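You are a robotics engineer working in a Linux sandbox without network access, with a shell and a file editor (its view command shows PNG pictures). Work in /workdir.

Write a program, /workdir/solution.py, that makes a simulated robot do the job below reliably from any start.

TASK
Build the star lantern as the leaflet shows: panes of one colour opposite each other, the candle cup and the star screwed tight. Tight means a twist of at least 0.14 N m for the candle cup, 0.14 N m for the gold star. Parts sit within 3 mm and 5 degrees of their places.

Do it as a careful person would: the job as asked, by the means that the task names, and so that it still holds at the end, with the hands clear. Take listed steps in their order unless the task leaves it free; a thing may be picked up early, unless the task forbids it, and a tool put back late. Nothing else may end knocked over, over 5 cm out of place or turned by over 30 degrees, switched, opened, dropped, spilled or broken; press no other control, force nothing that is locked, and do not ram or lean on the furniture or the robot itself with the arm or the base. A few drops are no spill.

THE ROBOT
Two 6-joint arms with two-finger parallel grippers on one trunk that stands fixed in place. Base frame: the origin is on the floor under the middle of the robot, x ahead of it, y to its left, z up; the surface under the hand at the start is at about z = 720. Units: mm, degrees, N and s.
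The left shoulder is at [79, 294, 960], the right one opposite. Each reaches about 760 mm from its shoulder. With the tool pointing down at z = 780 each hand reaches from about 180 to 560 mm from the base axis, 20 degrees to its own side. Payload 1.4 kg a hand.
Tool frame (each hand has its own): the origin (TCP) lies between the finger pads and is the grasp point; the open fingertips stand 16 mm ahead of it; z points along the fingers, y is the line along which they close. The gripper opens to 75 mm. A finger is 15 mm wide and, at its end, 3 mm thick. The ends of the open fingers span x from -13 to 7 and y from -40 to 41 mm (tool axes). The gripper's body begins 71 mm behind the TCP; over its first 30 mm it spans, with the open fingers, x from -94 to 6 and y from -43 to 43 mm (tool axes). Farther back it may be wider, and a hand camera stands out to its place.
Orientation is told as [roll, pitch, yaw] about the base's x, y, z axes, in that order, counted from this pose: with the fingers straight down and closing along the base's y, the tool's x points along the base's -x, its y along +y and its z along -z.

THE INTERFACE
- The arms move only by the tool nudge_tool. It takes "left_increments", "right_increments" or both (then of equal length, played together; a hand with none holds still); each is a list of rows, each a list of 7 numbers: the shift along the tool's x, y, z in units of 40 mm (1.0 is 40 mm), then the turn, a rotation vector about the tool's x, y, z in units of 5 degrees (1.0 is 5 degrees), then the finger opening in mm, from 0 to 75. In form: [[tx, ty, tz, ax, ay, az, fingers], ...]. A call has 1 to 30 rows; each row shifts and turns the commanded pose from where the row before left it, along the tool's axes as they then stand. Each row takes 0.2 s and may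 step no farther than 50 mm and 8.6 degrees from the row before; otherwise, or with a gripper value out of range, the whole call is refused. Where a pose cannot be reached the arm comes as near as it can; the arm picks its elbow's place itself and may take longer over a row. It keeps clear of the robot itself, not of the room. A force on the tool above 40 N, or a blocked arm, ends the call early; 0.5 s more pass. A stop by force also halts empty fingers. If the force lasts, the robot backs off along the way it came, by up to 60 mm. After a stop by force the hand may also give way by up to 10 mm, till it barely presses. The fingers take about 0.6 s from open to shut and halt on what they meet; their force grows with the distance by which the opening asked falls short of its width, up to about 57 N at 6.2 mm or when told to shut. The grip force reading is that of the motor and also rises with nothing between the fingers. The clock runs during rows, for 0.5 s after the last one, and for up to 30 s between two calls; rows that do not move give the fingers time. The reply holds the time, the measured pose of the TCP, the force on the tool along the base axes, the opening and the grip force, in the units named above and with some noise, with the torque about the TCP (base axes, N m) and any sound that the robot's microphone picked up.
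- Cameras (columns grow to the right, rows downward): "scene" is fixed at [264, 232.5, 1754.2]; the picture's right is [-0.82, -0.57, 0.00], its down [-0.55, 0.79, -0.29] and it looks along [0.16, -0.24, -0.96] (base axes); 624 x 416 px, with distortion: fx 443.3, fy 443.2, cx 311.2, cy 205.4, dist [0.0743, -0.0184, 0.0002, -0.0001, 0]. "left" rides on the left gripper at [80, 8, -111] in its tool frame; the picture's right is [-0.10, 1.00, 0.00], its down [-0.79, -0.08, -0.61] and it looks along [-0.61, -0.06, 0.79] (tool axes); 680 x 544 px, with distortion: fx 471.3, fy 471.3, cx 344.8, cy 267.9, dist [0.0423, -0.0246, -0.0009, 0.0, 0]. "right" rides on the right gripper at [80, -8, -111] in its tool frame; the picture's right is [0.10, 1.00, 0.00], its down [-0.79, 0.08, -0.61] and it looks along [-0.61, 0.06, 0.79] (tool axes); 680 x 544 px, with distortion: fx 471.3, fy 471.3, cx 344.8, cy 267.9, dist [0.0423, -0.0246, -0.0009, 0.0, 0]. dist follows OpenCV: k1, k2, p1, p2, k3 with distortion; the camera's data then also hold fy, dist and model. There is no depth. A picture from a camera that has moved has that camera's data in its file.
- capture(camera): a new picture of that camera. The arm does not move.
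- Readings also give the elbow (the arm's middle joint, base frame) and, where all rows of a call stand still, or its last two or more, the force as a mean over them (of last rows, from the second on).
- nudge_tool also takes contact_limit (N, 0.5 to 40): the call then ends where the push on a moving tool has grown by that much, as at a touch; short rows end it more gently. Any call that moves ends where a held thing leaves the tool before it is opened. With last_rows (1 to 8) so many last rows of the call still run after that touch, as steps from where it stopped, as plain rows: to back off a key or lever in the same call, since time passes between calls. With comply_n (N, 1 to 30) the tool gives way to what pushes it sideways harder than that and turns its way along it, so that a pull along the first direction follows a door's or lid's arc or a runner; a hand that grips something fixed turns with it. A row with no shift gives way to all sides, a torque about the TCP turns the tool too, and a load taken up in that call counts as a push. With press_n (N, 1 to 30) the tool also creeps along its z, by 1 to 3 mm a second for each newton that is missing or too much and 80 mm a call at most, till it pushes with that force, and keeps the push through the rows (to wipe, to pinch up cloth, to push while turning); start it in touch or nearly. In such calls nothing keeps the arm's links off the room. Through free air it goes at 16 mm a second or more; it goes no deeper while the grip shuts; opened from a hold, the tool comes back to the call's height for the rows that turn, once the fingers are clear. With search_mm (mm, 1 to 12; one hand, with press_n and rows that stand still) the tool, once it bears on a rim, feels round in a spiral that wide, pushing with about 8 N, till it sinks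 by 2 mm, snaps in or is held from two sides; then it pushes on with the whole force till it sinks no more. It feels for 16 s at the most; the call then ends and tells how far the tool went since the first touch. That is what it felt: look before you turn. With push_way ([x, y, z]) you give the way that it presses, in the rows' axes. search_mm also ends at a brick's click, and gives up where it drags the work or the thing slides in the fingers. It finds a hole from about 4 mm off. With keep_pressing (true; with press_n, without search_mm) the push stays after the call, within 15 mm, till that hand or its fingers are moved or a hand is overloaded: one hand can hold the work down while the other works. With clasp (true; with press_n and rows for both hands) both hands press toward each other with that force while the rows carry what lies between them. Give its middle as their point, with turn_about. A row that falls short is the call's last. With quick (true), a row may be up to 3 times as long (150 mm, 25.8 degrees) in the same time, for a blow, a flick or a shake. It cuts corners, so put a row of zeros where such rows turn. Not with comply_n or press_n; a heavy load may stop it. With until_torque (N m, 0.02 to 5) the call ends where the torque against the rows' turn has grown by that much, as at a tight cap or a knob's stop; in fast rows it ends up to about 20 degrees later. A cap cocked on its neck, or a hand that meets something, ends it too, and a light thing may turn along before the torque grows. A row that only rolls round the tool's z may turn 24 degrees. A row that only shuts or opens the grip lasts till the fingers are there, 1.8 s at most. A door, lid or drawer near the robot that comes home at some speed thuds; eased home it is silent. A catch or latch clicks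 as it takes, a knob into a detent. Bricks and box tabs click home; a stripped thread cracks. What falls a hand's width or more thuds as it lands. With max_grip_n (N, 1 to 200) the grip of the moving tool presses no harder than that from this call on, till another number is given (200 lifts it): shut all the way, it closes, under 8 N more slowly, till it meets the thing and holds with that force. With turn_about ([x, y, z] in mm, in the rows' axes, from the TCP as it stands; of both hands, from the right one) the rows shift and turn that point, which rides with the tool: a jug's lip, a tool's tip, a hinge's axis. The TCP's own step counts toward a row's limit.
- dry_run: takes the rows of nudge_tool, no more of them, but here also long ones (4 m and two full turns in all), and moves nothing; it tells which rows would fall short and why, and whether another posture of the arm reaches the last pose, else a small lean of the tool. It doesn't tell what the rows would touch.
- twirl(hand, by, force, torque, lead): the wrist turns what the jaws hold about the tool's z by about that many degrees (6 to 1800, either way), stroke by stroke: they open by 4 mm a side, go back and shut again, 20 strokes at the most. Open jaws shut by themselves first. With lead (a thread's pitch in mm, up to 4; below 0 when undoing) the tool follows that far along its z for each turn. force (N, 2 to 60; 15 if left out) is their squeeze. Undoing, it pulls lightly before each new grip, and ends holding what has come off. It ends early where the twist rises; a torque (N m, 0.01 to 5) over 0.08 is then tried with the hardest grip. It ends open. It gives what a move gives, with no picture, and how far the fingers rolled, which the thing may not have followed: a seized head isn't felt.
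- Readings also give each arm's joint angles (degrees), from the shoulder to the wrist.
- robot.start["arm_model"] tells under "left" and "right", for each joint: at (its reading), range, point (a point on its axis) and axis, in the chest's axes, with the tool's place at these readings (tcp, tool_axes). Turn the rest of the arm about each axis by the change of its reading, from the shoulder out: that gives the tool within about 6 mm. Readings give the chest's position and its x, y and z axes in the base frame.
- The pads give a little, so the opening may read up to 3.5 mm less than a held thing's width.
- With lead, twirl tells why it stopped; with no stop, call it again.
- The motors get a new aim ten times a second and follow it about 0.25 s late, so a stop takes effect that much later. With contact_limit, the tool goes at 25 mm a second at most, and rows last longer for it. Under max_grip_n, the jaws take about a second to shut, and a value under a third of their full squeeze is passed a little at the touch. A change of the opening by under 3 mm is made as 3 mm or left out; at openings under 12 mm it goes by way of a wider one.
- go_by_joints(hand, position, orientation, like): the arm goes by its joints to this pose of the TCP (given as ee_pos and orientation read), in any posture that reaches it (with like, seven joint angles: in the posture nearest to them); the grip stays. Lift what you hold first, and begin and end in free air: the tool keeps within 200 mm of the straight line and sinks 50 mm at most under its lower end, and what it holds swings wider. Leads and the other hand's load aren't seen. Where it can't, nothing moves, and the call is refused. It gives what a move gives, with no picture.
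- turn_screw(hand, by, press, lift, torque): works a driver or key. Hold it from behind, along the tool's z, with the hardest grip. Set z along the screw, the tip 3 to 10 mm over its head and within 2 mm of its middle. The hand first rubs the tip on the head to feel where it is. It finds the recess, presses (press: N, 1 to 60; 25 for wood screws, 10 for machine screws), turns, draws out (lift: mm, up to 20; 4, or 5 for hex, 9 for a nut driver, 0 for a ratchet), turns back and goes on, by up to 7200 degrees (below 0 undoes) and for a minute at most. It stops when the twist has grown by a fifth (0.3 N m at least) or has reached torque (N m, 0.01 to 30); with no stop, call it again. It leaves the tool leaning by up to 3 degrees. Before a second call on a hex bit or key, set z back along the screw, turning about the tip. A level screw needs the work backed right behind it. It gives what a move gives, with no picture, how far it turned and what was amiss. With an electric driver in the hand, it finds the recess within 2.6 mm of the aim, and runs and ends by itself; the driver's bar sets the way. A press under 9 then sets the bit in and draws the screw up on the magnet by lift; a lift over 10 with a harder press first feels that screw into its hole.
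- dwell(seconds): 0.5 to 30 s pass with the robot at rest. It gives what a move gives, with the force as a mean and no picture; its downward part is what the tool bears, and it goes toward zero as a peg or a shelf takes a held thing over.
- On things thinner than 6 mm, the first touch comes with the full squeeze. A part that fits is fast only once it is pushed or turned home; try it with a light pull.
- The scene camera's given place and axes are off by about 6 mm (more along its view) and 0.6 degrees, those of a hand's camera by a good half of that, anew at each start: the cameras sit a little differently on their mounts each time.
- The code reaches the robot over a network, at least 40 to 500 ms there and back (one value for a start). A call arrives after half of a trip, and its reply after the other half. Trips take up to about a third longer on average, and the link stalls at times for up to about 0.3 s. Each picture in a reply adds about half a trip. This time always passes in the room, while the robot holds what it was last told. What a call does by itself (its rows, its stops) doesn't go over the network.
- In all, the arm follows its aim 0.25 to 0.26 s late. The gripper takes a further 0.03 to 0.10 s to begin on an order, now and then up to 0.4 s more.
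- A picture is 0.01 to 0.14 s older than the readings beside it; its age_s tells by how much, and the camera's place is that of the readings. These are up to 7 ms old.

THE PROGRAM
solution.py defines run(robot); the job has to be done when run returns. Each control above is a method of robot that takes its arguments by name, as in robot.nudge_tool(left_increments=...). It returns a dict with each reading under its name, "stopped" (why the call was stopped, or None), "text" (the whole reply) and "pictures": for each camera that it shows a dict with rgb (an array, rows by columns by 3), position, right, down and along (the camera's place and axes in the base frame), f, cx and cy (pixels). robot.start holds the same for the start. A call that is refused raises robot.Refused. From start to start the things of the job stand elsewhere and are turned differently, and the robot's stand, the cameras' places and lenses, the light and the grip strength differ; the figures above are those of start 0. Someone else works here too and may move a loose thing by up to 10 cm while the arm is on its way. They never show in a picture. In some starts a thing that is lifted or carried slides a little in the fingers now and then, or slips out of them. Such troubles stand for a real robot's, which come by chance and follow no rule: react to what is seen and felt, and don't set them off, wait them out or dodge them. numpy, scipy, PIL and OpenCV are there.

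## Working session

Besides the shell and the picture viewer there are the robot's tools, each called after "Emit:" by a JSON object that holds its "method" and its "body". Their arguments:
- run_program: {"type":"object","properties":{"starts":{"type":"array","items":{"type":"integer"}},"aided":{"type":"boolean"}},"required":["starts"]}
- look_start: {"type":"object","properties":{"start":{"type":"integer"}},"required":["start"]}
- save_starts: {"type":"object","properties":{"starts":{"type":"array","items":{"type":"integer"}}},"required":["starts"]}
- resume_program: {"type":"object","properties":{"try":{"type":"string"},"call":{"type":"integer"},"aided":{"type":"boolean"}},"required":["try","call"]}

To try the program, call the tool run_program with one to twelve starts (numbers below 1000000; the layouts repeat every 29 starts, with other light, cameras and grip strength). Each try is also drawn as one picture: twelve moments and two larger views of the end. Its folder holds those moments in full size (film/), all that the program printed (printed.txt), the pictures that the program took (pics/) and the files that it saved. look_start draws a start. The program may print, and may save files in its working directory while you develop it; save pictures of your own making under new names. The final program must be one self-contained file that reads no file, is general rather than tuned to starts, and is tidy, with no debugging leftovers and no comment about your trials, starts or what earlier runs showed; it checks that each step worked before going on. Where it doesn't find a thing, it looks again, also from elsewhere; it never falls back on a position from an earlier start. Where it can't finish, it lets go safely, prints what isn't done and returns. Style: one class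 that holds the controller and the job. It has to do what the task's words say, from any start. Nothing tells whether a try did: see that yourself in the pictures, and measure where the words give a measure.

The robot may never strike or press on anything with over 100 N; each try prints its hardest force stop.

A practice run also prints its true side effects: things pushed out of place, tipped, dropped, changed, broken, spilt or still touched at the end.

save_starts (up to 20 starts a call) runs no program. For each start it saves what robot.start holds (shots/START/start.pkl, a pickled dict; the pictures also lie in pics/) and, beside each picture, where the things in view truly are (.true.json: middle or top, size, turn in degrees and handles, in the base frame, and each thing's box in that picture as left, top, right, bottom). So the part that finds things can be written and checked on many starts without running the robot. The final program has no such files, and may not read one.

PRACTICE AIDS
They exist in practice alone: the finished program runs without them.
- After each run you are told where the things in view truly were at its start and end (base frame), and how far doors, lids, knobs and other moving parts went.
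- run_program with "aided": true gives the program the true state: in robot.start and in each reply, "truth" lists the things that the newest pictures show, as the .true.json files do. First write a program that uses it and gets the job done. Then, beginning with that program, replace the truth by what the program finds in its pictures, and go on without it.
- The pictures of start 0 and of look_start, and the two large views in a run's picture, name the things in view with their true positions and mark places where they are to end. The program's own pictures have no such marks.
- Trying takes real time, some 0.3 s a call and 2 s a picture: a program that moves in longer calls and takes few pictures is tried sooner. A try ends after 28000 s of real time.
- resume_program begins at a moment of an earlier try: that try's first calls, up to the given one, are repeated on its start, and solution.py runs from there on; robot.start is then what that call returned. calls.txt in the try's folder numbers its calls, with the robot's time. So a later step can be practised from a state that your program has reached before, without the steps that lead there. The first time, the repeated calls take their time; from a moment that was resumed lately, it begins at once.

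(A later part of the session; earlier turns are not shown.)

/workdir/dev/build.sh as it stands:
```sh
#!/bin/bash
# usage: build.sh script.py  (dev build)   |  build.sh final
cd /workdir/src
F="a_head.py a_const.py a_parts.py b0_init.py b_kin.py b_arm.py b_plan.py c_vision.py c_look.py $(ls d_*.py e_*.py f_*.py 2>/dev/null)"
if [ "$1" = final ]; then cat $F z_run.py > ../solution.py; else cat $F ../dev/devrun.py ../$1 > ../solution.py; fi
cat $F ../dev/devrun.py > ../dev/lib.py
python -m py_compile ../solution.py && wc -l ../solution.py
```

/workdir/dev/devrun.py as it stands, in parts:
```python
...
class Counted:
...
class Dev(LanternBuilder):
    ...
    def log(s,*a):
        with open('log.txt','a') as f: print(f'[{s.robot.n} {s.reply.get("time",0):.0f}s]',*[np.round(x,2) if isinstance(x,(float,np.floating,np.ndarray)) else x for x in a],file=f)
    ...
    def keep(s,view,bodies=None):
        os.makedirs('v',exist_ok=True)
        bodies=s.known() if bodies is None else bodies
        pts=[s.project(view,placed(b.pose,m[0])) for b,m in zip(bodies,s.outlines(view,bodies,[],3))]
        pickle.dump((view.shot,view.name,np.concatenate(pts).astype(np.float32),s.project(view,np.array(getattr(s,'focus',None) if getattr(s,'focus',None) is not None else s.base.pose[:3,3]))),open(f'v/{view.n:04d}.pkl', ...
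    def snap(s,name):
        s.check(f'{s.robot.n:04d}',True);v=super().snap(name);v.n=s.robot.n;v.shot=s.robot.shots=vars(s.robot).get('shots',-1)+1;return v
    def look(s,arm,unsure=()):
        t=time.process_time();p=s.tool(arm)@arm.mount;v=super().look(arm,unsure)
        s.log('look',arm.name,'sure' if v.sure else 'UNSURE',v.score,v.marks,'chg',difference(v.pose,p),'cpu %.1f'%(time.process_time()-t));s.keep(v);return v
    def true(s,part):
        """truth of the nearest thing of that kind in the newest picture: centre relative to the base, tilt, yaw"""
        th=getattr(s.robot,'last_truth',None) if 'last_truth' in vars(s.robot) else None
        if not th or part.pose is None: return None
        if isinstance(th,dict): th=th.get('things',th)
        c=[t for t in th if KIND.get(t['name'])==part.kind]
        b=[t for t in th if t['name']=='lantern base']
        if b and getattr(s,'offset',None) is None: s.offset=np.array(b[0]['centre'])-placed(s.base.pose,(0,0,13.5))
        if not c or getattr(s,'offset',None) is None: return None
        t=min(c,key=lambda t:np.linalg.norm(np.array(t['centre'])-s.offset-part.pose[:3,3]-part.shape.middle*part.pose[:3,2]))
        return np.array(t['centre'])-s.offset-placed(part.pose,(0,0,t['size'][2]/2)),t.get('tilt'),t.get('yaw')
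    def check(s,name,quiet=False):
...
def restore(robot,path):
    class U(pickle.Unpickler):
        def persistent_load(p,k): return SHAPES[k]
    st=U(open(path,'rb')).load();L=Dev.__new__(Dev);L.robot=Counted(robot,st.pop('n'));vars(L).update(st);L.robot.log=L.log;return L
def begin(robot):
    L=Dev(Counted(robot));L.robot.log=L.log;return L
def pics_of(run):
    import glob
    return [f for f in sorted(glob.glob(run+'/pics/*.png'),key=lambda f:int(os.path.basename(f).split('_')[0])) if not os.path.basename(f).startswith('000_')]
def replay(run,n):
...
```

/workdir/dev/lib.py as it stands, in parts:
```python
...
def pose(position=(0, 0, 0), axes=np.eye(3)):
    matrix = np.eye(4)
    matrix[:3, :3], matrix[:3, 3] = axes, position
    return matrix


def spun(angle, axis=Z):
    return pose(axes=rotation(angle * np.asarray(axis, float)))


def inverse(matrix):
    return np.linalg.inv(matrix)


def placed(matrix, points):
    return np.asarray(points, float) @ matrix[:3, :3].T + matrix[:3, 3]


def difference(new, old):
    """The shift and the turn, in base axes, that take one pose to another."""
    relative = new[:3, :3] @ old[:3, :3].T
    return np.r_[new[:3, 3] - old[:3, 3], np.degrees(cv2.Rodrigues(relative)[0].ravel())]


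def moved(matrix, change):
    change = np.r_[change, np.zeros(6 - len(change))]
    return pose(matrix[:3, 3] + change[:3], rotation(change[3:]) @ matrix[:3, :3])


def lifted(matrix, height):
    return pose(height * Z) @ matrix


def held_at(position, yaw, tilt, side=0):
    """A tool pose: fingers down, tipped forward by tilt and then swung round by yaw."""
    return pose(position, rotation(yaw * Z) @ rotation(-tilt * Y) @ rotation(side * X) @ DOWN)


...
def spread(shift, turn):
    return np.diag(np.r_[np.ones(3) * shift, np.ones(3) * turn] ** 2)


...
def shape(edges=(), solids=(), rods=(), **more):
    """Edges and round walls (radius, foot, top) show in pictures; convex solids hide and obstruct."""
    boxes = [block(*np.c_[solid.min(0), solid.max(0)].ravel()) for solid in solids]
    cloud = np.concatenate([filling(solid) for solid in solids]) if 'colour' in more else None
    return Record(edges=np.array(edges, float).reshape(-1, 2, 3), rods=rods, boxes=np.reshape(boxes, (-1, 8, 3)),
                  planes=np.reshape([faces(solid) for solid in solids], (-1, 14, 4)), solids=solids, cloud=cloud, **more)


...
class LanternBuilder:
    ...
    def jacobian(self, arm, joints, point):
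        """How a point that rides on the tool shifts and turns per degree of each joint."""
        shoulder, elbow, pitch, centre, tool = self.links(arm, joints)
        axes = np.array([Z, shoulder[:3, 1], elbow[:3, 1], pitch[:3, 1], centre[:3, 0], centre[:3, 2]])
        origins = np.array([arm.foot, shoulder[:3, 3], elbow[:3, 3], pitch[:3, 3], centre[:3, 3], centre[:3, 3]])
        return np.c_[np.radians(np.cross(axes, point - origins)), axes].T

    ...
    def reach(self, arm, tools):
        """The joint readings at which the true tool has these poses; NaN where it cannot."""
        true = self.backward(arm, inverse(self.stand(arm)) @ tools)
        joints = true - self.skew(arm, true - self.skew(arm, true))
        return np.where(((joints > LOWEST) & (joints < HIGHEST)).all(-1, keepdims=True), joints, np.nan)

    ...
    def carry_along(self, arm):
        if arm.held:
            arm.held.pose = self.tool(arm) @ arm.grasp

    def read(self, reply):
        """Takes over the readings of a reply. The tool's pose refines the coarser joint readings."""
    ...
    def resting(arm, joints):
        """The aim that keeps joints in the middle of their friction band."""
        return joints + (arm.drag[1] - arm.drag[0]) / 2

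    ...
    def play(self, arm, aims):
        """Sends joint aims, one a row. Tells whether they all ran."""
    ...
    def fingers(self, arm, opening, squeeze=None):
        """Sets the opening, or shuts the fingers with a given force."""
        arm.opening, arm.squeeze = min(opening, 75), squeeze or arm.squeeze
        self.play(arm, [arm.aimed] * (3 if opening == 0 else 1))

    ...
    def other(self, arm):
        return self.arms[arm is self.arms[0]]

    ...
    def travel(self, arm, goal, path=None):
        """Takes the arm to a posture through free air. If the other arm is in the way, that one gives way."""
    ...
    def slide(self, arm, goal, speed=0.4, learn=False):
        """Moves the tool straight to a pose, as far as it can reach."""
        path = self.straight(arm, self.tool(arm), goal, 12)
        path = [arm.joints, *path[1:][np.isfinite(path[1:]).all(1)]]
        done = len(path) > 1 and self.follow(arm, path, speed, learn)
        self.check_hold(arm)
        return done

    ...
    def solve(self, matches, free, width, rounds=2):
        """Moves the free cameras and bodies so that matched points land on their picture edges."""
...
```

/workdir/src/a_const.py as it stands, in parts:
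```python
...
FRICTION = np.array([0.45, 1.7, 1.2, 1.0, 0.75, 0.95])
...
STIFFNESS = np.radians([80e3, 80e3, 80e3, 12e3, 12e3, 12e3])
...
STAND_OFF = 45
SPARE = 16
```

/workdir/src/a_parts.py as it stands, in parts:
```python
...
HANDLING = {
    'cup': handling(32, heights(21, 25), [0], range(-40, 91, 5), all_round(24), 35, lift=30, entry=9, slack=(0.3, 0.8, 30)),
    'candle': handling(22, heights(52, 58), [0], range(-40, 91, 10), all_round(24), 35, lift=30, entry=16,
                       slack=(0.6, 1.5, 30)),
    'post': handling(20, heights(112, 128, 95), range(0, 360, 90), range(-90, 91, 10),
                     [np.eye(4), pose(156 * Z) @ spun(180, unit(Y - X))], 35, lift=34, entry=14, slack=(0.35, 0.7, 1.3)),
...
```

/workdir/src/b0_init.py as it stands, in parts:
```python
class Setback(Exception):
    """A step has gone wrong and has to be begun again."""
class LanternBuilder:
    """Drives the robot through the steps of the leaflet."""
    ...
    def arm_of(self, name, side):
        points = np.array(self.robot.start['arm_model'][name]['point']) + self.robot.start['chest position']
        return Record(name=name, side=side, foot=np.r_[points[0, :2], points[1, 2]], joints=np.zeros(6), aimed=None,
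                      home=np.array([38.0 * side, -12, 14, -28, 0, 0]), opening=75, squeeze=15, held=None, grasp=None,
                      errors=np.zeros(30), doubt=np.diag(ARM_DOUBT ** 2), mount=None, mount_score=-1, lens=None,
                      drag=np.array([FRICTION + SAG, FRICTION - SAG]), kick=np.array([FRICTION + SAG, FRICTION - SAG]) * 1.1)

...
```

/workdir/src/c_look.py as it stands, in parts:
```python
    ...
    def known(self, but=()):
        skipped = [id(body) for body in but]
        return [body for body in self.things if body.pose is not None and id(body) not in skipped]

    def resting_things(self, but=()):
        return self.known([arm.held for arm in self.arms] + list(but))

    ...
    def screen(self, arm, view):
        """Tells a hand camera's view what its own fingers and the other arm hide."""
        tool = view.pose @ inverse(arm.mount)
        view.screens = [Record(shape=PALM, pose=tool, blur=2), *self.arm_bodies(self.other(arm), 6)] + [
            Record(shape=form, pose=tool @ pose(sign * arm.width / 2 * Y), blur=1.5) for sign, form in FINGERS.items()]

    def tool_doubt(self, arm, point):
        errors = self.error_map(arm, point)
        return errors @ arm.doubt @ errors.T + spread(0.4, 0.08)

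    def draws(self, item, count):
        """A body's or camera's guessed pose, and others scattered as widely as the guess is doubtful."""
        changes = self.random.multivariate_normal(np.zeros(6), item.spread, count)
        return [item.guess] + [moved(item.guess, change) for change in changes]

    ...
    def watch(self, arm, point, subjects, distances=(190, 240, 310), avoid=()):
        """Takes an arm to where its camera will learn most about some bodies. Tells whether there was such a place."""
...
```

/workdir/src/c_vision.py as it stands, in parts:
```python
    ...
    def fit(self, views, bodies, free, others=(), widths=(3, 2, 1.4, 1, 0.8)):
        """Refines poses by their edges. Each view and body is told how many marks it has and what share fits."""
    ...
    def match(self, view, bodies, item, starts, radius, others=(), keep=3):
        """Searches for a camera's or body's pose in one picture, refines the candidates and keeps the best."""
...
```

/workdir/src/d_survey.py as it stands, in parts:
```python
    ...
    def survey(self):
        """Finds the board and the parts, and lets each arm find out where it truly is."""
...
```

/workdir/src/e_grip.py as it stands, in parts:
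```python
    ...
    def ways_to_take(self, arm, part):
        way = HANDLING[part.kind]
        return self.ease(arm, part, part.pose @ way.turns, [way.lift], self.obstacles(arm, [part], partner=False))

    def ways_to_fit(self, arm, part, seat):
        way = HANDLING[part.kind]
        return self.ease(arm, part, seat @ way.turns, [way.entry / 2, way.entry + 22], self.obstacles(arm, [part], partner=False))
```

```bash
cd /workdir; cat >> src/e_grip.py <<'E'

    # ---------------------------------------------------------------- taking hold

    def measure(self, views, subjects, loose=()):
        """Finds some bodies near their guessed poses in the first view, then fits them to all views at once."""
        for body in subjects:
            distance = np.linalg.norm(views[0].pose[:3, 3] - placed(body.pose, body.shape.middle * Z))
            shift, turn = np.sqrt([body.spread.diagonal()[:3].max(), body.spread.diagonal()[3:5].max()])
            radius = 4 + 2.5 * min(shift + turn, 14) * views[0].focal[0] / distance
            self.match(views[0], [body], body, self.draws(body, 10), radius, self.known([body]))
        free = [*subjects, *loose]
        marks = free + [body for body in self.resting_things(free) if body.firm]
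        self.fit(views, marks, [*views, *free], self.known(marks), (2, 1.4, 1, 0.8))

    def confirm(self, view, part):
        """Fits a part at rest anew. Tells whether it is there."""
        before = part.guess = part.pose
        part.spread = spread((1.5, 1.5, 0.5), (1.5, 1.5, 2)) if part.kind in ('post', 'pane') else (
            spread(3, 4) if part.kind == 'star' else spread((3, 3, 0.4), (0.3, 0.3, 3)))
        self.measure([view], [part])
        part.firm = part.score > 0.5 and part.marks > 25
        part.pose = part.pose if part.firm else before
        return part.firm

    def aim(self, arm, tool, point, slack, tries=10):
        """Brings the tool to a nearby pose, with a point that rides on it within some slack."""
        goal = self.reach(arm, tool)
        if np.isnan(goal).any():
            raise Setback('out of reach')
        if (np.abs(goal - arm.joints) > 1.2).any():
            self.slide(arm, tool)
        return self.trim(arm, goal, point, slack, tries)

    def take(self, arm, part, grip):
        """Grips a part, after a look at it from close by, and lifts it."""
        way = HANDLING[part.kind]
        self.fingers(arm, 75)
        self.travel(arm, self.reach(arm, part.pose @ grip @ pose(-STAND_OFF * Z)))
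        view = self.look(arm, [part])
        if not self.confirm(view, part):
            part.pose = None
            raise Setback(f'the {part.kind} is not where it was')
        tool = self.tool(arm) @ arm.mount @ inverse(view.pose) @ part.pose @ grip
        self.fingers(arm, way.width + SPARE)
        self.slide(arm, tool)
        self.aim(arm, tool, tool[:3, 3], np.diag([1 / 1.5, 1 / 1.0, 1 / 1.5, 0.6, 0.6, 0.6]) @ self.in_axes(tool))
        off = difference(np.eye(4), inverse(self.tool(arm)) @ tool)
        self.fingers(arm, 0, 60)
        arm.held, arm.grasp = part, inverse(grip @ moved(np.eye(4), off * (1, 0, 1, 0, 1, 0)))
        arm.grasp_doubt = spread((1.5, 0.5, 1.5), (0.7, 2, 0.7))
        self.slide(arm, lifted(self.tool(arm), way.lift))

    @staticmethod
    def in_axes(frame):
        return np.kron(np.eye(2), frame[:3, :3].T)

    def see_grasp(self, arm):
        """Finds how the held part sits between the fingers, in the hand's own picture."""
        view, part = self.snap(arm.name), arm.held
        view.pose = self.tool(arm) @ arm.mount
        self.screen(arm, view)
        part.guess, part.spread = part.pose, self.held_spread(arm, 0)
        self.match(view, [part], part, self.draws(part, 12), 20, keep=4)
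        if part.score > 0.45 and part.marks > 20:
            arm.grasp = inverse(self.tool(arm)) @ part.pose
        self.carry_along(arm)
        return view

    def held_spread(self, arm, share=1.0):
        """How doubtful the held part's pose is: by its seat in the fingers, and by the arm's errors."""
        tool, foot = self.tool(arm), arm.held.pose[:3, 3]
        lever = np.eye(6)
        lever[:3, 3:] = np.radians(np.cross(np.eye(3), foot - tool[:3, 3])).T
        lever = lever @ self.in_axes(tool).T
        return lever @ arm.grasp_doubt @ lever.T + share * self.tool_doubt(arm, foot)

    def let_go(self, arm):
        """Opens the fingers and draws them away from the part."""
        part, arm.held = arm.held, None
        self.play(arm, [self.resting(arm, arm.joints)] * 2)
        self.fingers(arm, HANDLING[part.kind].width + SPARE)
        self.play(arm, [arm.aimed] * 2)
        self.slide(arm, self.tool(arm) @ pose(-STAND_OFF * Z))
        self.fingers(arm, 75)
E
cat > src/f_fit.py <<'E'

    # ---------------------------------------------------------------- fitting a part

    def observe(self, arm, targets=()):
        """Measures the held part, and what it is to be fitted to, with the other hand's camera."""
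        part, view = arm.held, self.look(self.other(arm))
        part.guess, part.spread = part.pose, self.held_spread(arm)
        for body in targets:
            body.guess, body.spread = body.pose, spread(0.3, 0.2)
        self.measure([view], [part], targets)
        seen = view.sure and part.score > 0.45 and part.marks > 25
        if seen:
            arm.grasp = inverse(self.tool(arm)) @ part.pose
        self.carry_along(arm)
        return seen

    def line_up(self, arm, seat, gap=5.0):
        """Holds the part a little above its entry, so that the shoulder alone will swing it in."""
        way = HANDLING[arm.held.kind]
        entry = lifted(seat, way.entry)
        goal = self.reach(arm, entry @ inverse(arm.grasp))
        swing = self.jacobian(arm, goal, entry[:3, 3])[:, 1]
        above = self.tool(arm, goal + gap / swing[2] * np.eye(6)[1])
        weights = np.diag(1 / np.array([way.slack[0], way.slack[0], 2.5, way.slack[1], way.slack[1], way.slack[2]]))
        weights[:2, 2] = -weights[0, 0] * swing[:2] / swing[2]
        miss = np.linalg.norm(weights @ difference(above @ arm.grasp, arm.held.pose))
        if miss > 1:
            self.aim(arm, above, (above @ arm.grasp)[:3, 3], weights, 14)
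        return miss

    def swing_down(self, arm, depth):
        """Lowers the held part with the shoulder alone."""
        swing = self.jacobian(arm, arm.joints, arm.held.pose[:3, 3])[:, 1]
        start, shoulder = self.resting(arm, arm.joints), np.eye(6)[1]
        turns = np.linspace(0.8 * arm.drag[1, 1], arm.drag[1, 1] - depth / swing[2], 6)
        self.play(arm, [start + turn * shoulder for turn in turns])

    def press(self, arm, force, point, steps=4):
        """Leans the joints' aims so that a point on the tool bears on what it touches with a force."""
        start, torques = arm.aimed, self.jacobian(arm, arm.joints, point)[:3].T @ force * 180 / np.pi
        lean = torques / STIFFNESS
        goal = self.resting(arm, arm.joints) + lean + np.clip(lean, -arm.drag.mean(0), arm.drag.mean(0))
        return self.play(arm, np.linspace(start, goal, steps + 1)[1:])
E
sed -i 's/held=None, grasp=None,/held=None, grasp=None,\n                      grasp_doubt=None,/' src/b0_init.py
python - <<'E'
s=open('/workdir/dev/devrun.py').read()
s=s.replace("    def true(s,part):",'''    def measure(s,views,subjects,loose=()):
        g=[b.pose for b in subjects];super().measure(views,subjects,loose);s.focus=subjects[0].pose[:3,3]+(subjects[0].pose[:3,2]*subjects[0].shape.middle)
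        for b,p in zip(subjects,g): s.log('  measure',b.kind,b.score,b.marks,'chg',difference(b.pose,p),'sd',np.sqrt(b.doubt.diagonal()),'true',s.true(b))
        for v in views: s.keep(v)
    def see_grasp(s,arm):
        p=arm.grasp;v=super().see_grasp(arm);b=arm.held;s.focus=s.tool(arm)[:3,3];s.log('  grasp',b.score,b.marks,'chg',difference(arm.grasp,p),'w',arm.width);s.keep(v,[b]);return v
    def trim(s,arm,goal,point,weights,tries=10):
        n=s.robot.n;j=s.jacobian(arm,goal,point);m=j@(goal-arm.joints);r=super().trim(arm,goal,point,weights,tries)
        s.log('  trim',r,s.robot.n-n,m,'->',j@(goal-arm.joints));return r
    def off(s,arm,seat,tag=''):
        s.log('  off',tag,difference(arm.held.pose,seat),'F',np.array(s.reply[arm.name+'_wrist_force']),'aim-q',arm.aimed-s.resting(arm,arm.joints),'w',arm.width)
    def true(s,part):''')
s=s.replace("""        b=[t for t in th if t['name']=='lantern base']
        if b and getattr(s,'offset',None) is None: s.offset=np.array(b[0]['centre'])-placed(s.base.pose,(0,0,13.5))
        if not c or getattr(s,'offset',None) is None: return None
        t=min(c,key=lambda t:np.linalg.norm(np.array(t['centre'])-s.offset-part.pose[:3,3]-part.shape.middle*part.pose[:3,2]))
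        return np.array(t['centre'])-s.offset-placed(part.pose,(0,0,t['size'][2]/2)),t.get('tilt'),t.get('yaw')""","""        if not c or getattr(s,'B',None) is None: return None
        mine=pose(s.B)@inverse(s.board.pose)@part.pose
        t=min(c,key=lambda t:np.linalg.norm(np.array(t['centre'])-mine[:3,3]-part.shape.middle*mine[:3,2]))
        return str(np.round(np.array(t['centre'])-placed(mine,(0,0,t['size'][2]/2)),1))+f" t{t.get('tilt')} y{t.get('yaw')}\"""")
s=s.replace("L=Dev(Counted(robot));L.robot.log=L.log;return L","""L=Dev(Counted(robot));L.robot.log=L.log
    p=[t['centre'] for t in robot.start.get('truth',[]) if t['name']=='grooved post']
    if p: p=min(p,key=lambda c:c[1]);L.B=np.array([p[0]+130,p[1]-200,729])
    return L""")
open('/workdir/dev/devrun.py','w').write(s)
E
cat > t/s2.py <<'E'
def choose(L,parts,seat):
    out=[]
    for arm in L.arms:
        f=L.ways_to_fit(arm,parts[0],seat)
        for p in parts:
            t=L.ways_to_take(arm,p);tot=t.max(0)+f.max(0)+HANDLING[p.kind].merits;n=tot.argmax();out.append((tot[n],arm,p,n,t[:,n].argmax(),f[:,n].argmax()))
    s,arm,p,n,a,b=max(out,key=lambda e:e[0]);w=HANDLING[p.kind];p.pose=p.pose@w.turns[a];L.log('plan',s,arm.name,p.kind,n,a,b)
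    return arm,p,w.grips[n],seat@w.turns[b]
def run(robot):
    L=begin(robot);L.survey();L.check('survey')
    arm,p,grip,seat=choose(L,L.posts,L.base.pose@spun(-90)@pose((50,-50,4)))
    L.take(arm,p,grip);L.see_grasp(arm);L.check('held')
    L.travel(arm,L.reach(arm,lifted(seat,34)@inverse(arm.grasp)))
    L.watch(L.other(arm),seat[:3,3]+45*Z,[p]);L.check('hover')
    for i in range(4):
        L.observe(arm);m=L.line_up(arm,seat);L.log('miss',m)
        if m<1.3: break
    L.check('lined');L.off(arm,seat)
    L.swing_down(arm,p.pose[2,3]-seat[2,3]-10);L.off(arm,seat,'swung');L.observe(arm);L.off(arm,seat)
    L.slide(arm,seat@inverse(arm.grasp));L.off(arm,seat,'slid');L.observe(arm);L.off(arm,seat)
    for f in (4,8,14):
        L.press(arm,-f*Z,p.pose[:3,3]);L.off(arm,seat,f'press{f}');L.observe(arm);L.off(arm,seat);L.log(L.reply['text'][-200:])
    L.check('pressed')
    L.let_go(arm);L.confirm(L.look(L.other(arm),[p]),p);L.log(difference(p.pose,seat))
E
dev/build.sh t/s2.py
```

```text
1402 ../solution.py
```

Emit:
{"method": "run_program", "body": {"starts": [0], "aided": true}}

```text
start 0: the program ran to its end; ended at 203 s after 95 calls; force stops 0; side effects: none; picture: runs/012_start0/film.png
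truly, at the start (base frame, mm): short candle middle [415.0, -103.0, 765.0], turned -8.0 degrees; grooved post middle [430.0, 210.0, 807.0], turned -90.0 degrees; grooved post middle [430.0, 270.0, 807.0], turned -90.0 degrees; grooved post middle [430.0, 330.0, 807.0], turned -90.0 degrees; grooved post middle [430.0, 390.0, 807.0], turned -90.0 degrees; red pane middle [440.0, -217.0, 793.0], turned 0.0 degrees; green pane middle [440.0, -269.0, 793.0], turned 0.0 degrees; red pane middle [440.0, -321.0, 793.0], turned 0.0 degrees; green pane middle [440.0, -373.0, 793.0], turned 0.0 degrees; top frame middle [588.0, 276.0, 738.0], turned -38.0 degrees; tin roof middle [600.0, -240.0, 768.0], turned -90.0 degrees; candle cup middle [415.0, -41.0, 744.0], turned -148.0 degrees; gold star middle [357.0, -75.0, 737.0], turned 36.0 degrees; lantern board middle [515.0, 10.0, 734.0], turned -90.0 degrees; lantern base middle [560.0, 10.0, 742.0], turned -90.0 degrees; yellow t-shirt middle [685.0, -532.0, 758.0], its own corners (two of the hem, then the upper outer ends) [[687.0, -605.0, 721.0], [677.0, -544.0, 721.0], [771.0, -477.0, 721.0], [605.0, -586.0, 721.0]], the middle of its top edge [687.0, -452.0, 732.0], 18% lying open
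truly, at the end (base frame, mm): short candle middle [415.0, -103.0, 765.0], turned -8.0 degrees; grooved post middle [510.0, -40.0, 811.0], turned -180.0 degrees; grooved post middle [430.0, 270.0, 807.0], turned -90.0 degrees; grooved post middle [430.0, 330.0, 807.0], turned -90.0 degrees; grooved post middle [430.0, 390.0, 807.0], turned -90.0 degrees; red pane middle [440.0, -217.0, 793.0], turned 0.0 degrees; green pane middle [440.0, -269.0, 793.0], turned 0.0 degrees; green pane middle [440.0, -373.0, 793.0], turned 0.0 degrees; top frame middle [588.0, 276.0, 738.0], turned -38.0 degrees; tin roof middle [600.0, -240.0, 768.0], turned -90.0 degrees; candle cup middle [415.0, -41.0, 744.0], turned -148.0 degrees; gold star middle [356.0, -75.0, 737.0], turned 36.0 degrees; lantern base middle [560.0, 10.0, 742.0], turned -90.0 degrees; lantern board middle [515.0, 10.0, 734.0], turned -90.0 degrees; lantern leaflet middle [820.0, 107.0, 853.0], turned -84.0 degrees
```

```bash
cd /workdir; cat runs/012_start0/log.txt | cut -c1-230
```

```text
[8 22s] look left sure 0.86 446 chg [17.91 -5.55 -4.1  -0.95  0.05  0.02] cpu 1.6
[10 33s] look left sure 0.86 843 chg [-0.08  1.92 -0.68 -0.26  0.1  -0.05] cpu 0.9
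[12 39s] look left sure 0.87 682 chg [ 4.16  2.55 -0.06  0.32  0.51  0.05] cpu 0.6
[16 55s] look right sure 0.85 481 chg [ 27.37 -11.04  -4.64   0.02   3.41   1.38] cpu 1.1
[18 65s] look right sure 0.75 735 chg [ 1.41 -3.9  -3.61 -0.05 -0.2  -0.16] cpu 0.9
[20 71s] look right sure 0.75 430 chg [-2.29 -1.99 -0.82  0.13  0.14  0.16] cpu 0.7
[21 79s] CHECKPOINT survey 21
[21 79s] plan 3.97 left post 13 0 0
[24 86s] look left sure 0.86 471 chg [ 1.16 -1.36  1.93  0.32  0.08 -0.09] cpu 0.7
[24 86s]   measure post 0.87 352 chg [ 0.73  0.33 -0.31  0.1   0.22  0.45] sd [0.87 0.1  0.2  0.05 0.41 0.23] true [-1.  -0.2  0.3] t0 y-90.0
[30 99s]   trim True 4 [ 1.56  0.87  3.48 -0.15 -0.62  0.45] -> [-0.34  0.14 -0.91 -0.27  0.12  0.28]
[33 103s]   grasp 0.74 293 chg [ 3.78  1.12 -3.49 -0.69  1.83  0.16] w 19.2
[33 103s] CHECKPOINT held 33
[35 116s] CHECKPOINT hover 35
[36 116s] look right sure 0.65 717 chg [ 2.25  0.21  0.85  0.03 -0.06  0.3 ] cpu 0.6
[36 116s]   measure post 0.81 115 chg [-0.95 -7.98  0.4  -1.89  0.45  0.21] sd [0.48 0.51 0.42 0.46 0.43 0.51] true [-0.7  0.9 -0.1] t1 y-179.0
[42 127s]   trim True 5 [-0.9  -0.06 -2.7   0.06  0.17  0.09] -> [-0.51  0.14 -0.95  0.16 -0.17 -0.1 ]
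[42 127s] miss 20.88
[43 127s] look right sure 0.66 714 chg [ 0.39  0.06  0.36 -0.02  0.05 -0.03] cpu 0.6
[43 127s]   measure post 0.83 111 chg [-0.2  -0.5  -0.28 -0.05  0.06 -0.09] sd [0.49 0.53 0.49 0.43 0.4  0.5 ] true [-0.6  1.   0.4] t1 y-180.0
[49 137s]   trim True 6 [-0.3   0.67 -0.66  0.2  -0.23 -0.02] -> [-0.08  0.03 -0.49  0.13 -0.44 -0.41]
[49 137s] miss 1.54
[50 137s] look right sure 0.66 714 chg [0.14 0.04 0.16 0.02 0.02 0.01] cpu 0.7
[50 137s]   measure post 0.83 111 chg [-0.84 -0.65  0.53 -0.2   0.27  0.03] sd [0.53 0.58 0.53 0.44 0.41 0.49] true [-0.2  0.9 -1. ] t0 y-179.0
[64 158s]   trim False 14 [ 0.76  0.68 -0.92  0.33 -0.71 -0.44] -> [-0.11  0.03 -0.88  0.33 -0.65 -0.52]
[64 158s] miss 3.94
[65 158s] look right sure 0.69 713 chg [-0.02  0.6   0.33 -0.05 -0.   -0.  ] cpu 0.6
[65 158s]   measure post 0.84 110 chg [-1.1  -0.11  0.56 -0.31  0.28 -0.11] sd [0.49 0.54 0.47 0.45 0.41 0.48] true [-0.2 -0.  -0.5] t0 y-179.0
[79 178s]   trim False 14 [ 1.02  0.17 -1.31  0.64 -0.94 -0.41] -> [-0.55 -0.24 -1.63  0.62 -0.51  0.06]
[79 178s] miss 4.85
[79 178s] CHECKPOINT lined 79
[79 178s]   off  [ 2.19 -0.62 20.67 -0.89  0.06 -0.05] F [ 2.1 -0.6 -0.3] aim-q [ 0.    0.   -0.    0.02 -0.03 -0.1 ] w 19.2
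[80 180s]   off swung [-0.53  0.23 13.1  -0.62  0.77 -0.12] F [-3.6  2.   2.3] aim-q [ 0.    1.67 -0.07  0.09  0.13  0.02] w 19.2
[81 180s] look right sure 0.65 709 chg [ 0.05  0.02  0.19 -0.02 -0.01 -0.01] cpu 0.4
[81 180s]   measure post 0.84 109 chg [ 0.12 -1.56  0.85 -0.14  0.15  0.12] sd [0.52 0.56 0.51 0.45 0.41 0.49] true [-0.8  1.3 -0.9] t0 y-180.0
[81 180s]   off  [-0.41 -1.33 13.95 -0.76  0.92  0.  ] F [-3.6  2.   2.3] aim-q [ 0.    1.67 -0.07  0.09  0.13  0.02] w 19.2
[82 183s]   off slid [-1.59 -2.76  1.9  -0.67  0.5  -0.18] F [ 1.6 -1.5  1. ] aim-q [-0.09 -0.21  0.63 -0.47  0.87 -0.09] w 19.2
[83 183s] look right sure 0.66 695 chg [-0.03  0.08  0.13  0.   -0.01 -0.02] cpu 0.7
[83 183s]   measure post 0.88 92 chg [ 0.33  0.98 -0.41  0.06 -0.02  0.02] sd [0.58 0.63 0.62 0.45 0.41 0.49] true [-0.4  0.9 -1.5] t0 y-180.0
[83 183s]   off  [-1.26 -1.78  1.48 -0.61  0.48 -0.16] F [ 1.6 -1.5  1. ] aim-q [-0.09 -0.21  0.63 -0.47  0.87 -0.09] w 19.2
[84 186s]   off press4 [-2.53 -0.98 -0.6  -0.39  0.71 -0.1 ] F [ 1.1 -1.   8.3] aim-q [0.03 3.05 1.8  2.65 1.79 0.37] w 19.2
[85 186s] look right sure 0.66 698 chg [ 0.    0.07 -0.    0.02 -0.03  0.01] cpu 0.5
[85 186s]   measure post 0.88 90 chg [ 1.7  -0.36  1.53 -0.27 -0.23  0.06] sd [0.59 0.66 0.63 0.46 0.42 0.49] true [-0.8  0.4 -0.9] t0 y-180.0
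[85 186s]   off  [-0.84 -1.33  0.93 -0.67  0.49 -0.05] F [ 1.1 -1.   8.3] aim-q [0.03 3.05 1.8  2.65 1.79 0.37] w 19.2
[85 186s] elbow: [124.1, -274.0, 1219.1]
left joints allow a turn about the tool's z of: [60.0, -170.0]
chest position: [-0.2, -0.0, 960.2]
chest axes: [[1.0, 0.0, 0.0001], [0.0, 1.0, 0.0], [-0.0001, 0.0, 1.0]]
[86 189s]   off press8 [-1.56  0.5  -0.69 -0.37  0.7   0.08] F [-3.4  2.2  9.9] aim-q [-0.05  4.66  3.03  4.1   2.71  0.9 ] w 19.2
[87 189s] look right sure 0.66 697 chg [-0.02  0.07  0.18  0.   -0.   -0.  ] cpu 0.7
[87 189s]   measure post 0.87 90 chg [ 0.66 -1.89  1.57 -0.51 -0.03 -0.09] sd [0.57 0.62 0.6  0.46 0.42 0.49] true [-1.   0.2 -0.9] t0 y-180.0
[87 189s]   off  [-0.9  -1.39  0.88 -0.87  0.67 -0.01] F [-3.4  2.2  9.9] aim-q [-0.05  4.66  3.03  4.1   2.71  0.9 ] w 19.2
[87 189s] elbow: [124.1, -274.0, 1219.1]
left joints allow a turn about the tool's z of: [60.0, -170.0]
chest position: [-0.2, -0.0, 960.2]
chest axes: [[1.0, 0.0, 0.0002], [0.0, 1.0, 0.0], [-0.0002, 0.0, 1.0]]
[88 192s]   off press14 [-2.82  0.61 -1.03 -0.59  1.18  0.22] F [ 1.5 -0.6 18. ] aim-q [-0.07  7.01  4.52  6.37  4.39  1.42] w 19.2
[89 192s] look right sure 0.66 694 chg [-0.05  0.08  0.1  -0.01 -0.    0.02] cpu 0.7
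[89 192s]   measure post 0.81 105 chg [ 1.81 -2.06  1.87 -0.4  -0.28 -0.06] sd [0.54 0.6  0.57 0.42 0.41 0.48] true [-1.2  0.1 -0.8] t0 y-180.0
[89 192s]   off  [-1.02 -1.45  0.84 -0.99  0.9   0.16] F [ 1.5 -0.6 18. ] aim-q [-0.07  7.01  4.52  6.37  4.39  1.42] w 19.2
[89 192s] elbow: [124.1, -274.0, 1219.1]
left joints allow a turn about the tool's z of: [60.0, -170.0]
chest position: [-0.3, -0.0, 960.2]
chest axes: [[1.0, 0.0, 0.0003], [0.0, 1.0, 0.0], [-0.0003, 0.0, 1.0]]
[89 192s] CHECKPOINT pressed 89
[95 202s] look right sure 0.65 699 chg [ 0.09  0.09  0.06 -0.01  0.    0.01] cpu 0.5
[95 202s]   measure post 0.88 159 chg [ 0.8   0.77 -0.36  1.32 -1.14 -0.08] sd [0.4  0.43 0.36 0.37 0.32 0.48] true [ 0.6  1.1 -0.5] t0 y-180.0
[95 202s] [-0.21 -0.68  0.48  0.33 -0.24  0.08]
```

```bash
cd /workdir; cat > t/s3.py <<'E'
def run(robot):
    L=restore(robot,'/workdir/runs/012_start0/ck/survey.pkl');arm=L.arms[0]
    tool=held_at((450,110,900),-35,25);L.travel(arm,L.reach(arm,tool));L.look(arm);L.look(arm);rows=[]
    def shot(tag):
        v=L.snap(arm.name);v.pose=v.guess=L.tool(arm)@arm.mount;v.spread=spread(3,1);L.screen(arm,v);m=[b for b in L.things if b.firm]
        L.fit([v],m,[v],L.known(m),(8,6,4,3,2,1.4,1,.8,.8));rows.append((tag,arm.joints.copy(),arm.aimed.copy(),v.pose,L.tool(arm)@arm.mount,v.score,L.jacobian(arm,arm.joints,v.pose[:3,3])))
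    for j in range(6):
        e=np.eye(6)[j];q=arm.joints.copy();shot((j,'0'))
        for d in (0.7,-0.7):
            L.play(arm,[L.resting(arm,arm.joints)+d*FRICTION*e]*2);shot((j,'band%+.1f'%d))
        for d in (1,1,1,-1,-1,-1,-1,1):
            g=arm.joints+d*0.35*e;a=L.resting(arm,g)+d*e*arm.drag.mean(0)
            L.play(arm,[a,a,L.resting(arm,g)]);shot((j,'%+d'%d))
    pickle.dump(rows,open('rows.pkl','wb'))
E
dev/build.sh t/s3.py; python dev/sv.py 012 24,33,50,95 0 600
```

```text
1392 ../solution.py
```

Emit:
{"method": "resume_program", "body": {"try": "012_start0", "call": 21}}

```text
start 0: the program ran to its end; ended at 205 s after 129 calls; force stops 0; side effects: none; picture: runs/013_start0/film.png
truly, at the start (base frame, mm): short candle middle [415.0, -103.0, 765.0], turned -8.0 degrees; grooved post middle [430.0, 210.0, 807.0], turned -90.0 degrees; grooved post middle [430.0, 270.0, 807.0], turned -90.0 degrees; grooved post middle [430.0, 330.0, 807.0], turned -90.0 degrees; grooved post middle [430.0, 390.0, 807.0], turned -90.0 degrees; red pane middle [440.0, -217.0, 793.0], turned 0.0 degrees; green pane middle [440.0, -269.0, 793.0], turned 0.0 degrees; red pane middle [440.0, -321.0, 793.0], turned 0.0 degrees; green pane middle [440.0, -373.0, 793.0], turned 0.0 degrees; top frame middle [588.0, 276.0, 738.0], turned -38.0 degrees; tin roof middle [600.0, -240.0, 768.0], turned -90.0 degrees; candle cup middle [415.0, -41.0, 744.0], turned -148.0 degrees; gold star middle [357.0, -75.0, 737.0], turned 36.0 degrees; lantern board middle [515.0, 10.0, 734.0], turned -90.0 degrees; lantern base middle [560.0, 10.0, 742.0], turned -90.0 degrees; yellow t-shirt middle [685.0, -532.0, 758.0], its own corners (two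 of the hem, then the upper outer ends) [[687.0, -605.0, 721.0], [677.0, -544.0, 721.0], [771.0, -477.0, 721.0], [605.0, -586.0, 721.0]], the middle of its top edge [687.0, -452.0, 732.0], 18% lying open
truly, at the end (base frame, mm): short candle middle [415.0, -103.0, 765.0], turned -8.0 degrees; grooved post middle [430.0, 210.0, 807.0], turned -90.0 degrees; grooved post middle [430.0, 270.0, 807.0], turned -90.0 degrees; grooved post middle [430.0, 330.0, 807.0], turned -90.0 degrees; grooved post middle [430.0, 390.0, 807.0], turned -90.0 degrees; red pane middle [440.0, -217.0, 793.0], turned 0.0 degrees; green pane middle [440.0, -269.0, 793.0], turned 0.0 degrees; red pane middle [440.0, -321.0, 793.0], turned 0.0 degrees; green pane middle [440.0, -373.0, 793.0], turned 0.0 degrees; top frame middle [588.0, 276.0, 738.0], turned -38.0 degrees; tin roof middle [600.0, -240.0, 768.0], turned -90.0 degrees; candle cup middle [415.0, -41.0, 744.0], turned -148.0 degrees; gold star middle [357.0, -75.0, 737.0], turned 36.0 degrees; lantern board middle [515.0, 10.0, 734.0], turned -90.0 degrees; lantern base middle [560.0, 10.0, 742.0], turned -90.0 degrees; lantern leaflet middle [820.0, 107.0, 853.0], turned -84.0 degrees
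```

View /workdir/tmp/m.png

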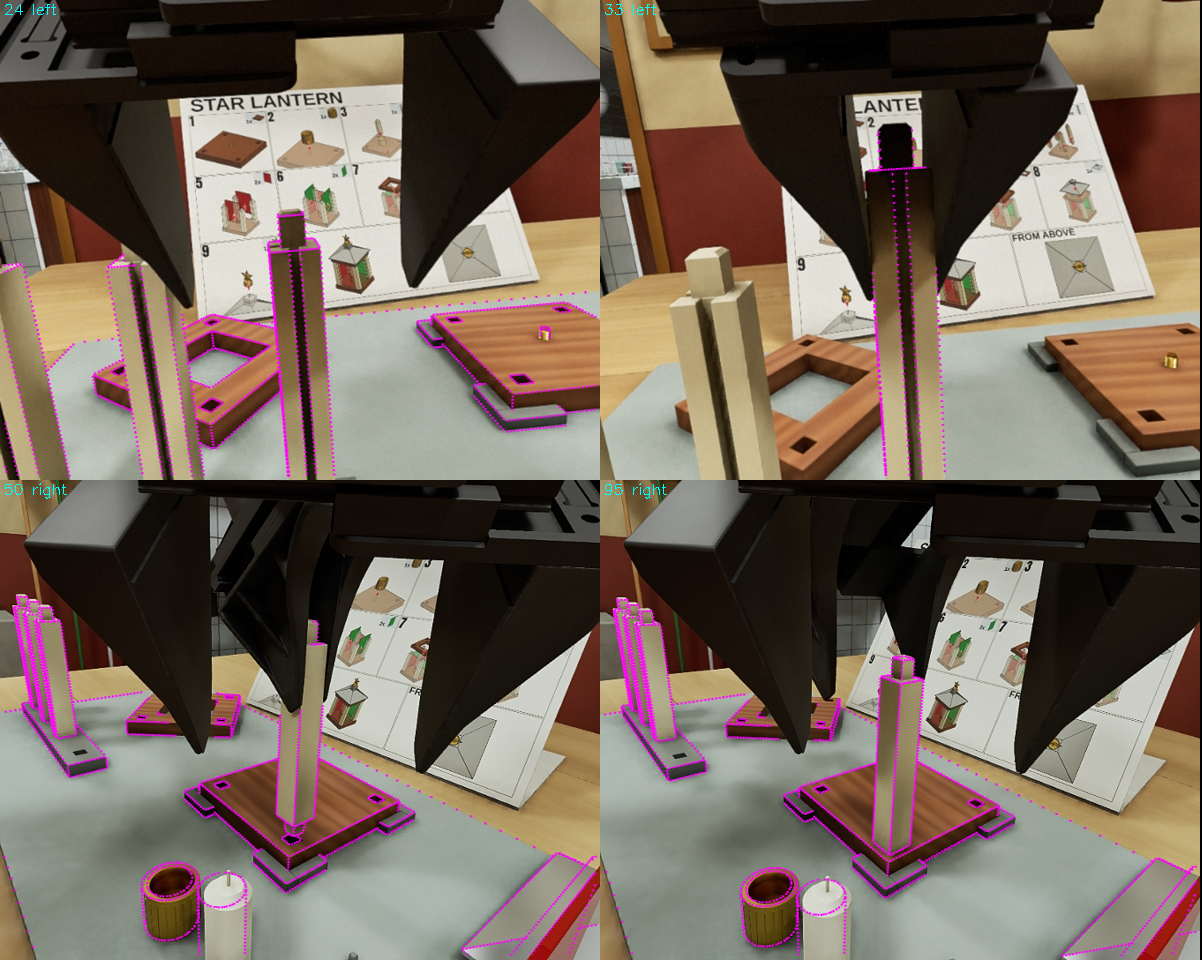

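```bash
cd /workdir; cat > tmp/a.py <<'E'
exec(open('/workdir/dev/lib.py').read())
rows=pickle.load(open('runs/013_start0/rows.pkl','rb'))
for tag,q,aim,cam,pred,score,J in rows:
    if tag[1]=='0': q0,c0=q,cam;print('joint',tag[0]+1,'score',round(score,2),q)
    else:
        t=np.linalg.solve(J,difference(cam,c0));j=tag[0];r=q-q0
        print(f'  {tag[1]:9s} read {r[j]:5.2f} true {t[j]:5.2f} | others read',np.delete(r,j),'err',difference(cam,c0)-J@r)
E
python tmp/a.py
```

```text
joint 1 score 0.86 [-26.23  21.05   8.53 -53.71  -2.89  -8.33]
  band+0.7  read  0.15 true -0.00 | others read [-0.01 -0.02  0.01  0.02  0.02] err [-0.33 -0.78 -0.09  0.    0.02 -0.17]
  band-0.7  read  0.01 true -0.01 | others read [ 0.   -0.02  0.   -0.04 -0.  ] err [-0.1   0.    0.03  0.04 -0.01  0.02]
  +1        read  0.41 true  0.13 | others read [ 0.   -0.    0.   -0.11 -0.05] err [-0.57 -1.45  0.15  0.06 -0.05 -0.17]
  +1        read  0.96 true  0.71 | others read [-0.01 -0.04  0.   -0.03  0.02] err [-0.56 -1.24  0.03  0.04  0.01 -0.2 ]
  +1        read  1.50 true  1.22 | others read [-0.02 -0.01  0.02 -0.05 -0.  ] err [-0.51 -1.53  0.16  0.03 -0.03 -0.18]
  -1        read  1.40 true  1.22 | others read [-0.01 -0.03  0.01 -0.11 -0.05] err [-0.47 -1.03  0.17  0.08 -0.03 -0.01]
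  -1        read  1.30 true  1.21 | others read [-0.01 -0.03  0.01 -0.11 -0.05] err [-0.24 -0.5   0.17  0.07 -0.04  0.08]
  -1        read  1.23 true  1.19 | others read [-0.01 -0.04  0.01 -0.11 -0.07] err [-0.19 -0.31  0.18  0.06 -0.03  0.14]
  -1        read  1.13 true  1.09 | others read [ 0.02 -0.09 -0.01 -0.11 -0.06] err [-0.26 -0.16  0.17  0.06 -0.03  0.13]
  +1        read  1.54 true  1.25 | others read [-0.03 -0.09  0.03 -0.1  -0.02] err [-0.65 -1.49 -0.    0.08 -0.02 -0.15]
joint 2 score 0.86 [-24.69  21.02   8.43 -53.69  -2.99  -8.35]
  band+0.7  read  0.08 true  0.01 | others read [-0.   -0.02  0.01  0.01 -0.  ] err [ 0.    0.02  0.33 -0.04 -0.06  0.  ]
  band-0.7  read -0.02 true  0.01 | others read [-0.01 -0.04  0.01 -0.    0.01] err [ 0.05  0.13 -0.2   0.01  0.03  0.01]
  +1        read  0.71 true  0.69 | others read [ 0.02 -0.05 -0.01  0.06 -0.03] err [ 0.04 -0.1   0.19 -0.1   0.02 -0.01]
  +1        read  1.43 true  1.41 | others read [-0.01 -0.03 -0.02  0.06 -0.04] err [ 0.22 -0.04  0.48 -0.12  0.01  0.03]
  +1        read  1.89 true  1.83 | others read [ 0.01 -0.14  0.07  0.06 -0.02] err [ 0.12 -0.    0.43 -0.12 -0.03 -0.  ]
  -1        read  1.63 true  1.64 | others read [ 0.02 -0.08  0.03  0.08 -0.06] err [ 0.21 -0.22  0.24 -0.14  0.02  0.02]
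  -1        read  1.28 true  1.30 | others read [-0.04 -0.07 -0.03  0.09 -0.02] err [ 0.18  0.2   0.24 -0.1   0.08  0.04]
  -1        read  1.04 true  1.02 | others read [-0.16 -0.05 -0.03  0.11  0.04] err [ 0.54  0.94  0.37 -0.11  0.02  0.1 ]
  -1        read  1.03 true  1.01 | others read [-0.19 -0.1  -0.02  0.09  0.01] err [ 0.39  1.07  0.3  -0.1   0.04  0.16]
  +1        read  1.51 true  1.48 | others read [-0.24 -0.11 -0.01  0.07  0.02] err [ 0.54  1.3   0.42 -0.1   0.02  0.2 ]
joint 3 score 0.84 [-24.93  22.54   8.32 -53.7   -2.92  -8.33]
  band+0.7  read  0.06 true -0.00 | others read [ 0.02 -0.03 -0.03  0.01  0.04] err [ 0.18 -0.16  0.07 -0.01 -0.01 -0.07]
  band-0.7  read -0.07 true -0.08 | others read [ 0.08 -0.01  0.01  0.01  0.01] err [-0.08 -0.47 -0.06 -0.01 -0.   -0.1 ]
  +1        read  0.09 true  0.06 | others read [ 0.09 -0.03  0.02  0.01  0.  ] err [-0.07 -0.61  0.01 -0.01 -0.02 -0.1 ]
  +1        read  0.38 true  0.32 | others read [ 0.15 -0.06 -0.    0.03 -0.03] err [-0.13 -0.99 -0.04 -0.04  0.02 -0.14]
  +1        read  0.38 true  0.32 | others read [ 0.15 -0.06 -0.    0.03 -0.03] err [-0.14 -1.   -0.01 -0.04  0.01 -0.14]
  -1        read  0.10 true  0.10 | others read [ 0.17 -0.03  0.02  0.02 -0.04] err [-0.42 -1.08 -0.01 -0.02  0.01 -0.14]
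  -1        read -0.02 true -0.04 | others read [ 0.12 -0.04 -0.02  0.04 -0.01] err [-0.28 -0.7  -0.03 -0.02  0.05 -0.13]
  -1        read -0.33 true -0.30 | others read [ 0.04 -0.02  0.01  0.04  0.04] err [-0.08 -0.2  -0.21 -0.01  0.03 -0.11]
  -1        read -0.80 true -0.81 | others read [ 0.07 -0.02  0.01  0.04 -0.01] err [ 0.04 -0.46 -0.13 -0.04 -0.02 -0.09]
  +1        read -0.63 true -0.63 | others read [ 0.09 -0.02  0.    0.    0.02] err [-0.04 -0.46 -0.1   0.01 -0.02 -0.13]
joint 4 score 0.84 [-24.83  22.52   7.7  -53.69  -2.92  -8.3 ]
  band+0.7  read -0.02 true  0.01 | others read [-0.01 -0.03 -0.   -0.01  0.01] err [-0.05  0.04 -0.08  0.03  0.03  0.01]
  band-0.7  read -0.03 true  0.01 | others read [ 0.05 -0.01 -0.02 -0.01 -0.07] err [-0.33 -0.34 -0.06  0.01  0.06  0.02]
  +1        read  0.37 true  0.37 | others read [ 0.07 -0.02 -0.02  0.03 -0.05] err [-0.16 -0.54 -0.03 -0.04  0.02 -0.04]
  +1        read  0.85 true  0.88 | others read [ 0.08  0.02 -0.09  0.01 -0.07] err [-0.39 -0.59  0.2  -0.05  0.02 -0.01]
  +1        read  1.57 true  1.62 | others read [ 0.07 -0.   -0.09  0.02 -0.09] err [-0.35 -0.61  0.22 -0.06  0.03  0.01]
  -1        read  1.28 true  1.36 | others read [ 0.06 -0.02 -0.09  0.04 -0.07] err [-0.32 -0.46  0.17 -0.05  0.07 -0.  ]
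  -1        read  1.17 true  1.22 | others read [ 0.06 -0.01 -0.12  0.03 -0.07] err [-0.34 -0.48  0.18 -0.05  0.04  0.  ]
  -1        read  0.99 true  1.07 | others read [ 0.03 -0.03 -0.11  0.01 -0.09] err [-0.25 -0.32  0.17 -0.03  0.06  0.06]
  -1        read  0.74 true  0.78 | others read [ 0.06 -0.08 -0.1   0.03 -0.09] err [-0.16 -0.49 -0.1  -0.05  0.07  0.03]
  +1        read  1.20 true  1.24 | others read [ 0.1  -0.05 -0.12  0.02 -0.08] err [-0.28 -0.71  0.08 -0.04  0.04 -0.03]
joint 5 score 0.84 [-24.73  22.47   7.58 -52.49  -2.9   -8.39]
  band+0.7  read  0.01 true -0.00 | others read [ 0.06 -0.03  0.01 -0.   -0.03] err [-0.06 -0.37 -0.07 -0.01  0.02 -0.03]
  band-0.7  read -0.05 true  0.00 | others read [ 0.03 -0.05  0.03 -0.03 -0.01] err [ 0.02 -0.09 -0.02  0.05  0.01  0.01]
  +1        read  0.22 true  0.14 | others read [-0.03 -0.04  0.01 -0.02  0.01] err [ 0.08  0.03 -0.   -0.06  0.04  0.  ]
  +1        read  0.42 true  0.38 | others read [-0.03 -0.03  0.01 -0.03  0.01] err [ 0.08  0.02  0.1  -0.03  0.03  0.01]
  +1        read  0.67 true  0.61 | others read [-0.03 -0.05 -0.   -0.03  0.01] err [ 0.02  0.06 -0.05 -0.03  0.07  0.01]
  -1        read  0.31 true  0.40 | others read [ 0.06 -0.04 -0.01 -0.02  0.02] err [-0.1  -0.22  0.04  0.08 -0.   -0.03]
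  -1        read  0.01 true  0.12 | others read [ 0.08  0.   -0.07 -0.03  0.01] err [-0.32 -0.14  0.13  0.1  -0.01 -0.03]
  -1        read -0.19 true -0.15 | others read [ 0.05  0.   -0.07 -0.02  0.02] err [-0.13  0.    0.15  0.05 -0.01 -0.04]
  -1        read -0.40 true -0.38 | others read [ 0.05 -0.02 -0.06 -0.03  0.02] err [-0.09  0.01  0.09  0.03 -0.   -0.05]
  +1        read -0.09 true -0.19 | others read [ 0.04 -0.02 -0.07 -0.01  0.03] err [-0.14 -0.13  0.14 -0.07  0.04 -0.07]
joint 6 score 0.84 [-24.69  22.45   7.51 -52.5   -2.99  -8.36]
  band+0.7  read  0.03 true  0.00 | others read [ 0.04 -0.01 -0.01 -0.03 -0.11] err [-0.09  0.02  0.03  0.12 -0.02 -0.02]
  band-0.7  read -0.05 true -0.00 | others read [ 0.01 -0.01 -0.01 -0.03 -0.11] err [-0.08  0.09  0.06  0.08 -0.01  0.09]
  +1        read  0.18 true  0.16 | others read [ 0.04 -0.01 -0.02 -0.03 -0.13] err [ 0.01  0.03  0.02  0.11 -0.03  0.  ]
  +1        read  0.46 true  0.44 | others read [ 0.06 -0.03 -0.02 -0.02 -0.12] err [-0.03 -0.1  -0.03  0.11 -0.03 -0.02]
  +1        read  0.74 true  0.71 | others read [ 0.06 -0.03 -0.02 -0.01 -0.11] err [-0.06 -0.13 -0.05  0.11 -0.03 -0.04]
  -1        read  0.46 true  0.50 | others read [ 0.06 -0.03 -0.02 -0.02 -0.12] err [-0.11 -0.14 -0.04  0.08 -0.02  0.05]
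  -1        read  0.19 true  0.21 | others read [-0.09 -0.05 -0.04 -0.01 -0.01] err [ 0.21  0.61 -0.22  0.01  0.03  0.14]
  -1        read  0.04 true  0.02 | others read [-0.17 -0.06 -0.04 -0.01  0.01] err [ 0.44  1.09 -0.21  0.    0.03  0.19]
  -1        read -0.24 true -0.28 | others read [-0.2  -0.04 -0.1   0.03 -0.01] err [ 0.41  1.33 -0.26  0.03 -0.    0.2 ]
  +1        read -0.03 true -0.06 | others read [-0.03 -0.06 -0.1   0.01 -0.13] err [ 0.14  0.47 -0.22  0.14 -0.02  0.07]
```

```bash
cd /workdir
cat > t/s4.py <<'E'
def run(robot):
    L=restore(robot,'/workdir/runs/012_start0/ck/pressed.pkl');arm=L.arms[0];p=arm.held;seat=L.base.pose@spun(-90)@pose((50,-50,4))
    L.log(list(robot.start.keys()))
    def see(tag):
        v=L.look(L.arms[1],[L.base]);p.guess=p.pose;p.spread=spread(4,3);L.base.guess=L.base.pose;L.base.spread=spread(2,1)
        LanternBuilder.measure(L,[v],[p],[L.base]);L.log(tag,'post',difference(p.pose,seat),'base',difference(L.base.pose,L.board.pose),L.true(p),'F',np.array(L.reply['left_wrist_force']),[l for l in L.reply['text'].split('\n') if 'sound' in l or 'hear' in l])
    for f in [(0,0,0),(4,0,0),(-4,0,0),(0,4,0),(0,-4,0),(0,0,0),(0,0,2),(0,0,4),(0,0,7)]:
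        L.press(arm,np.array(f,float),L.tool(arm)[:3,3]);see(f)
        if p.pose[2,3]-seat[2,3]>5: break
E
dev/build.sh t/s4.py
```

```text
1387 ../solution.py
```

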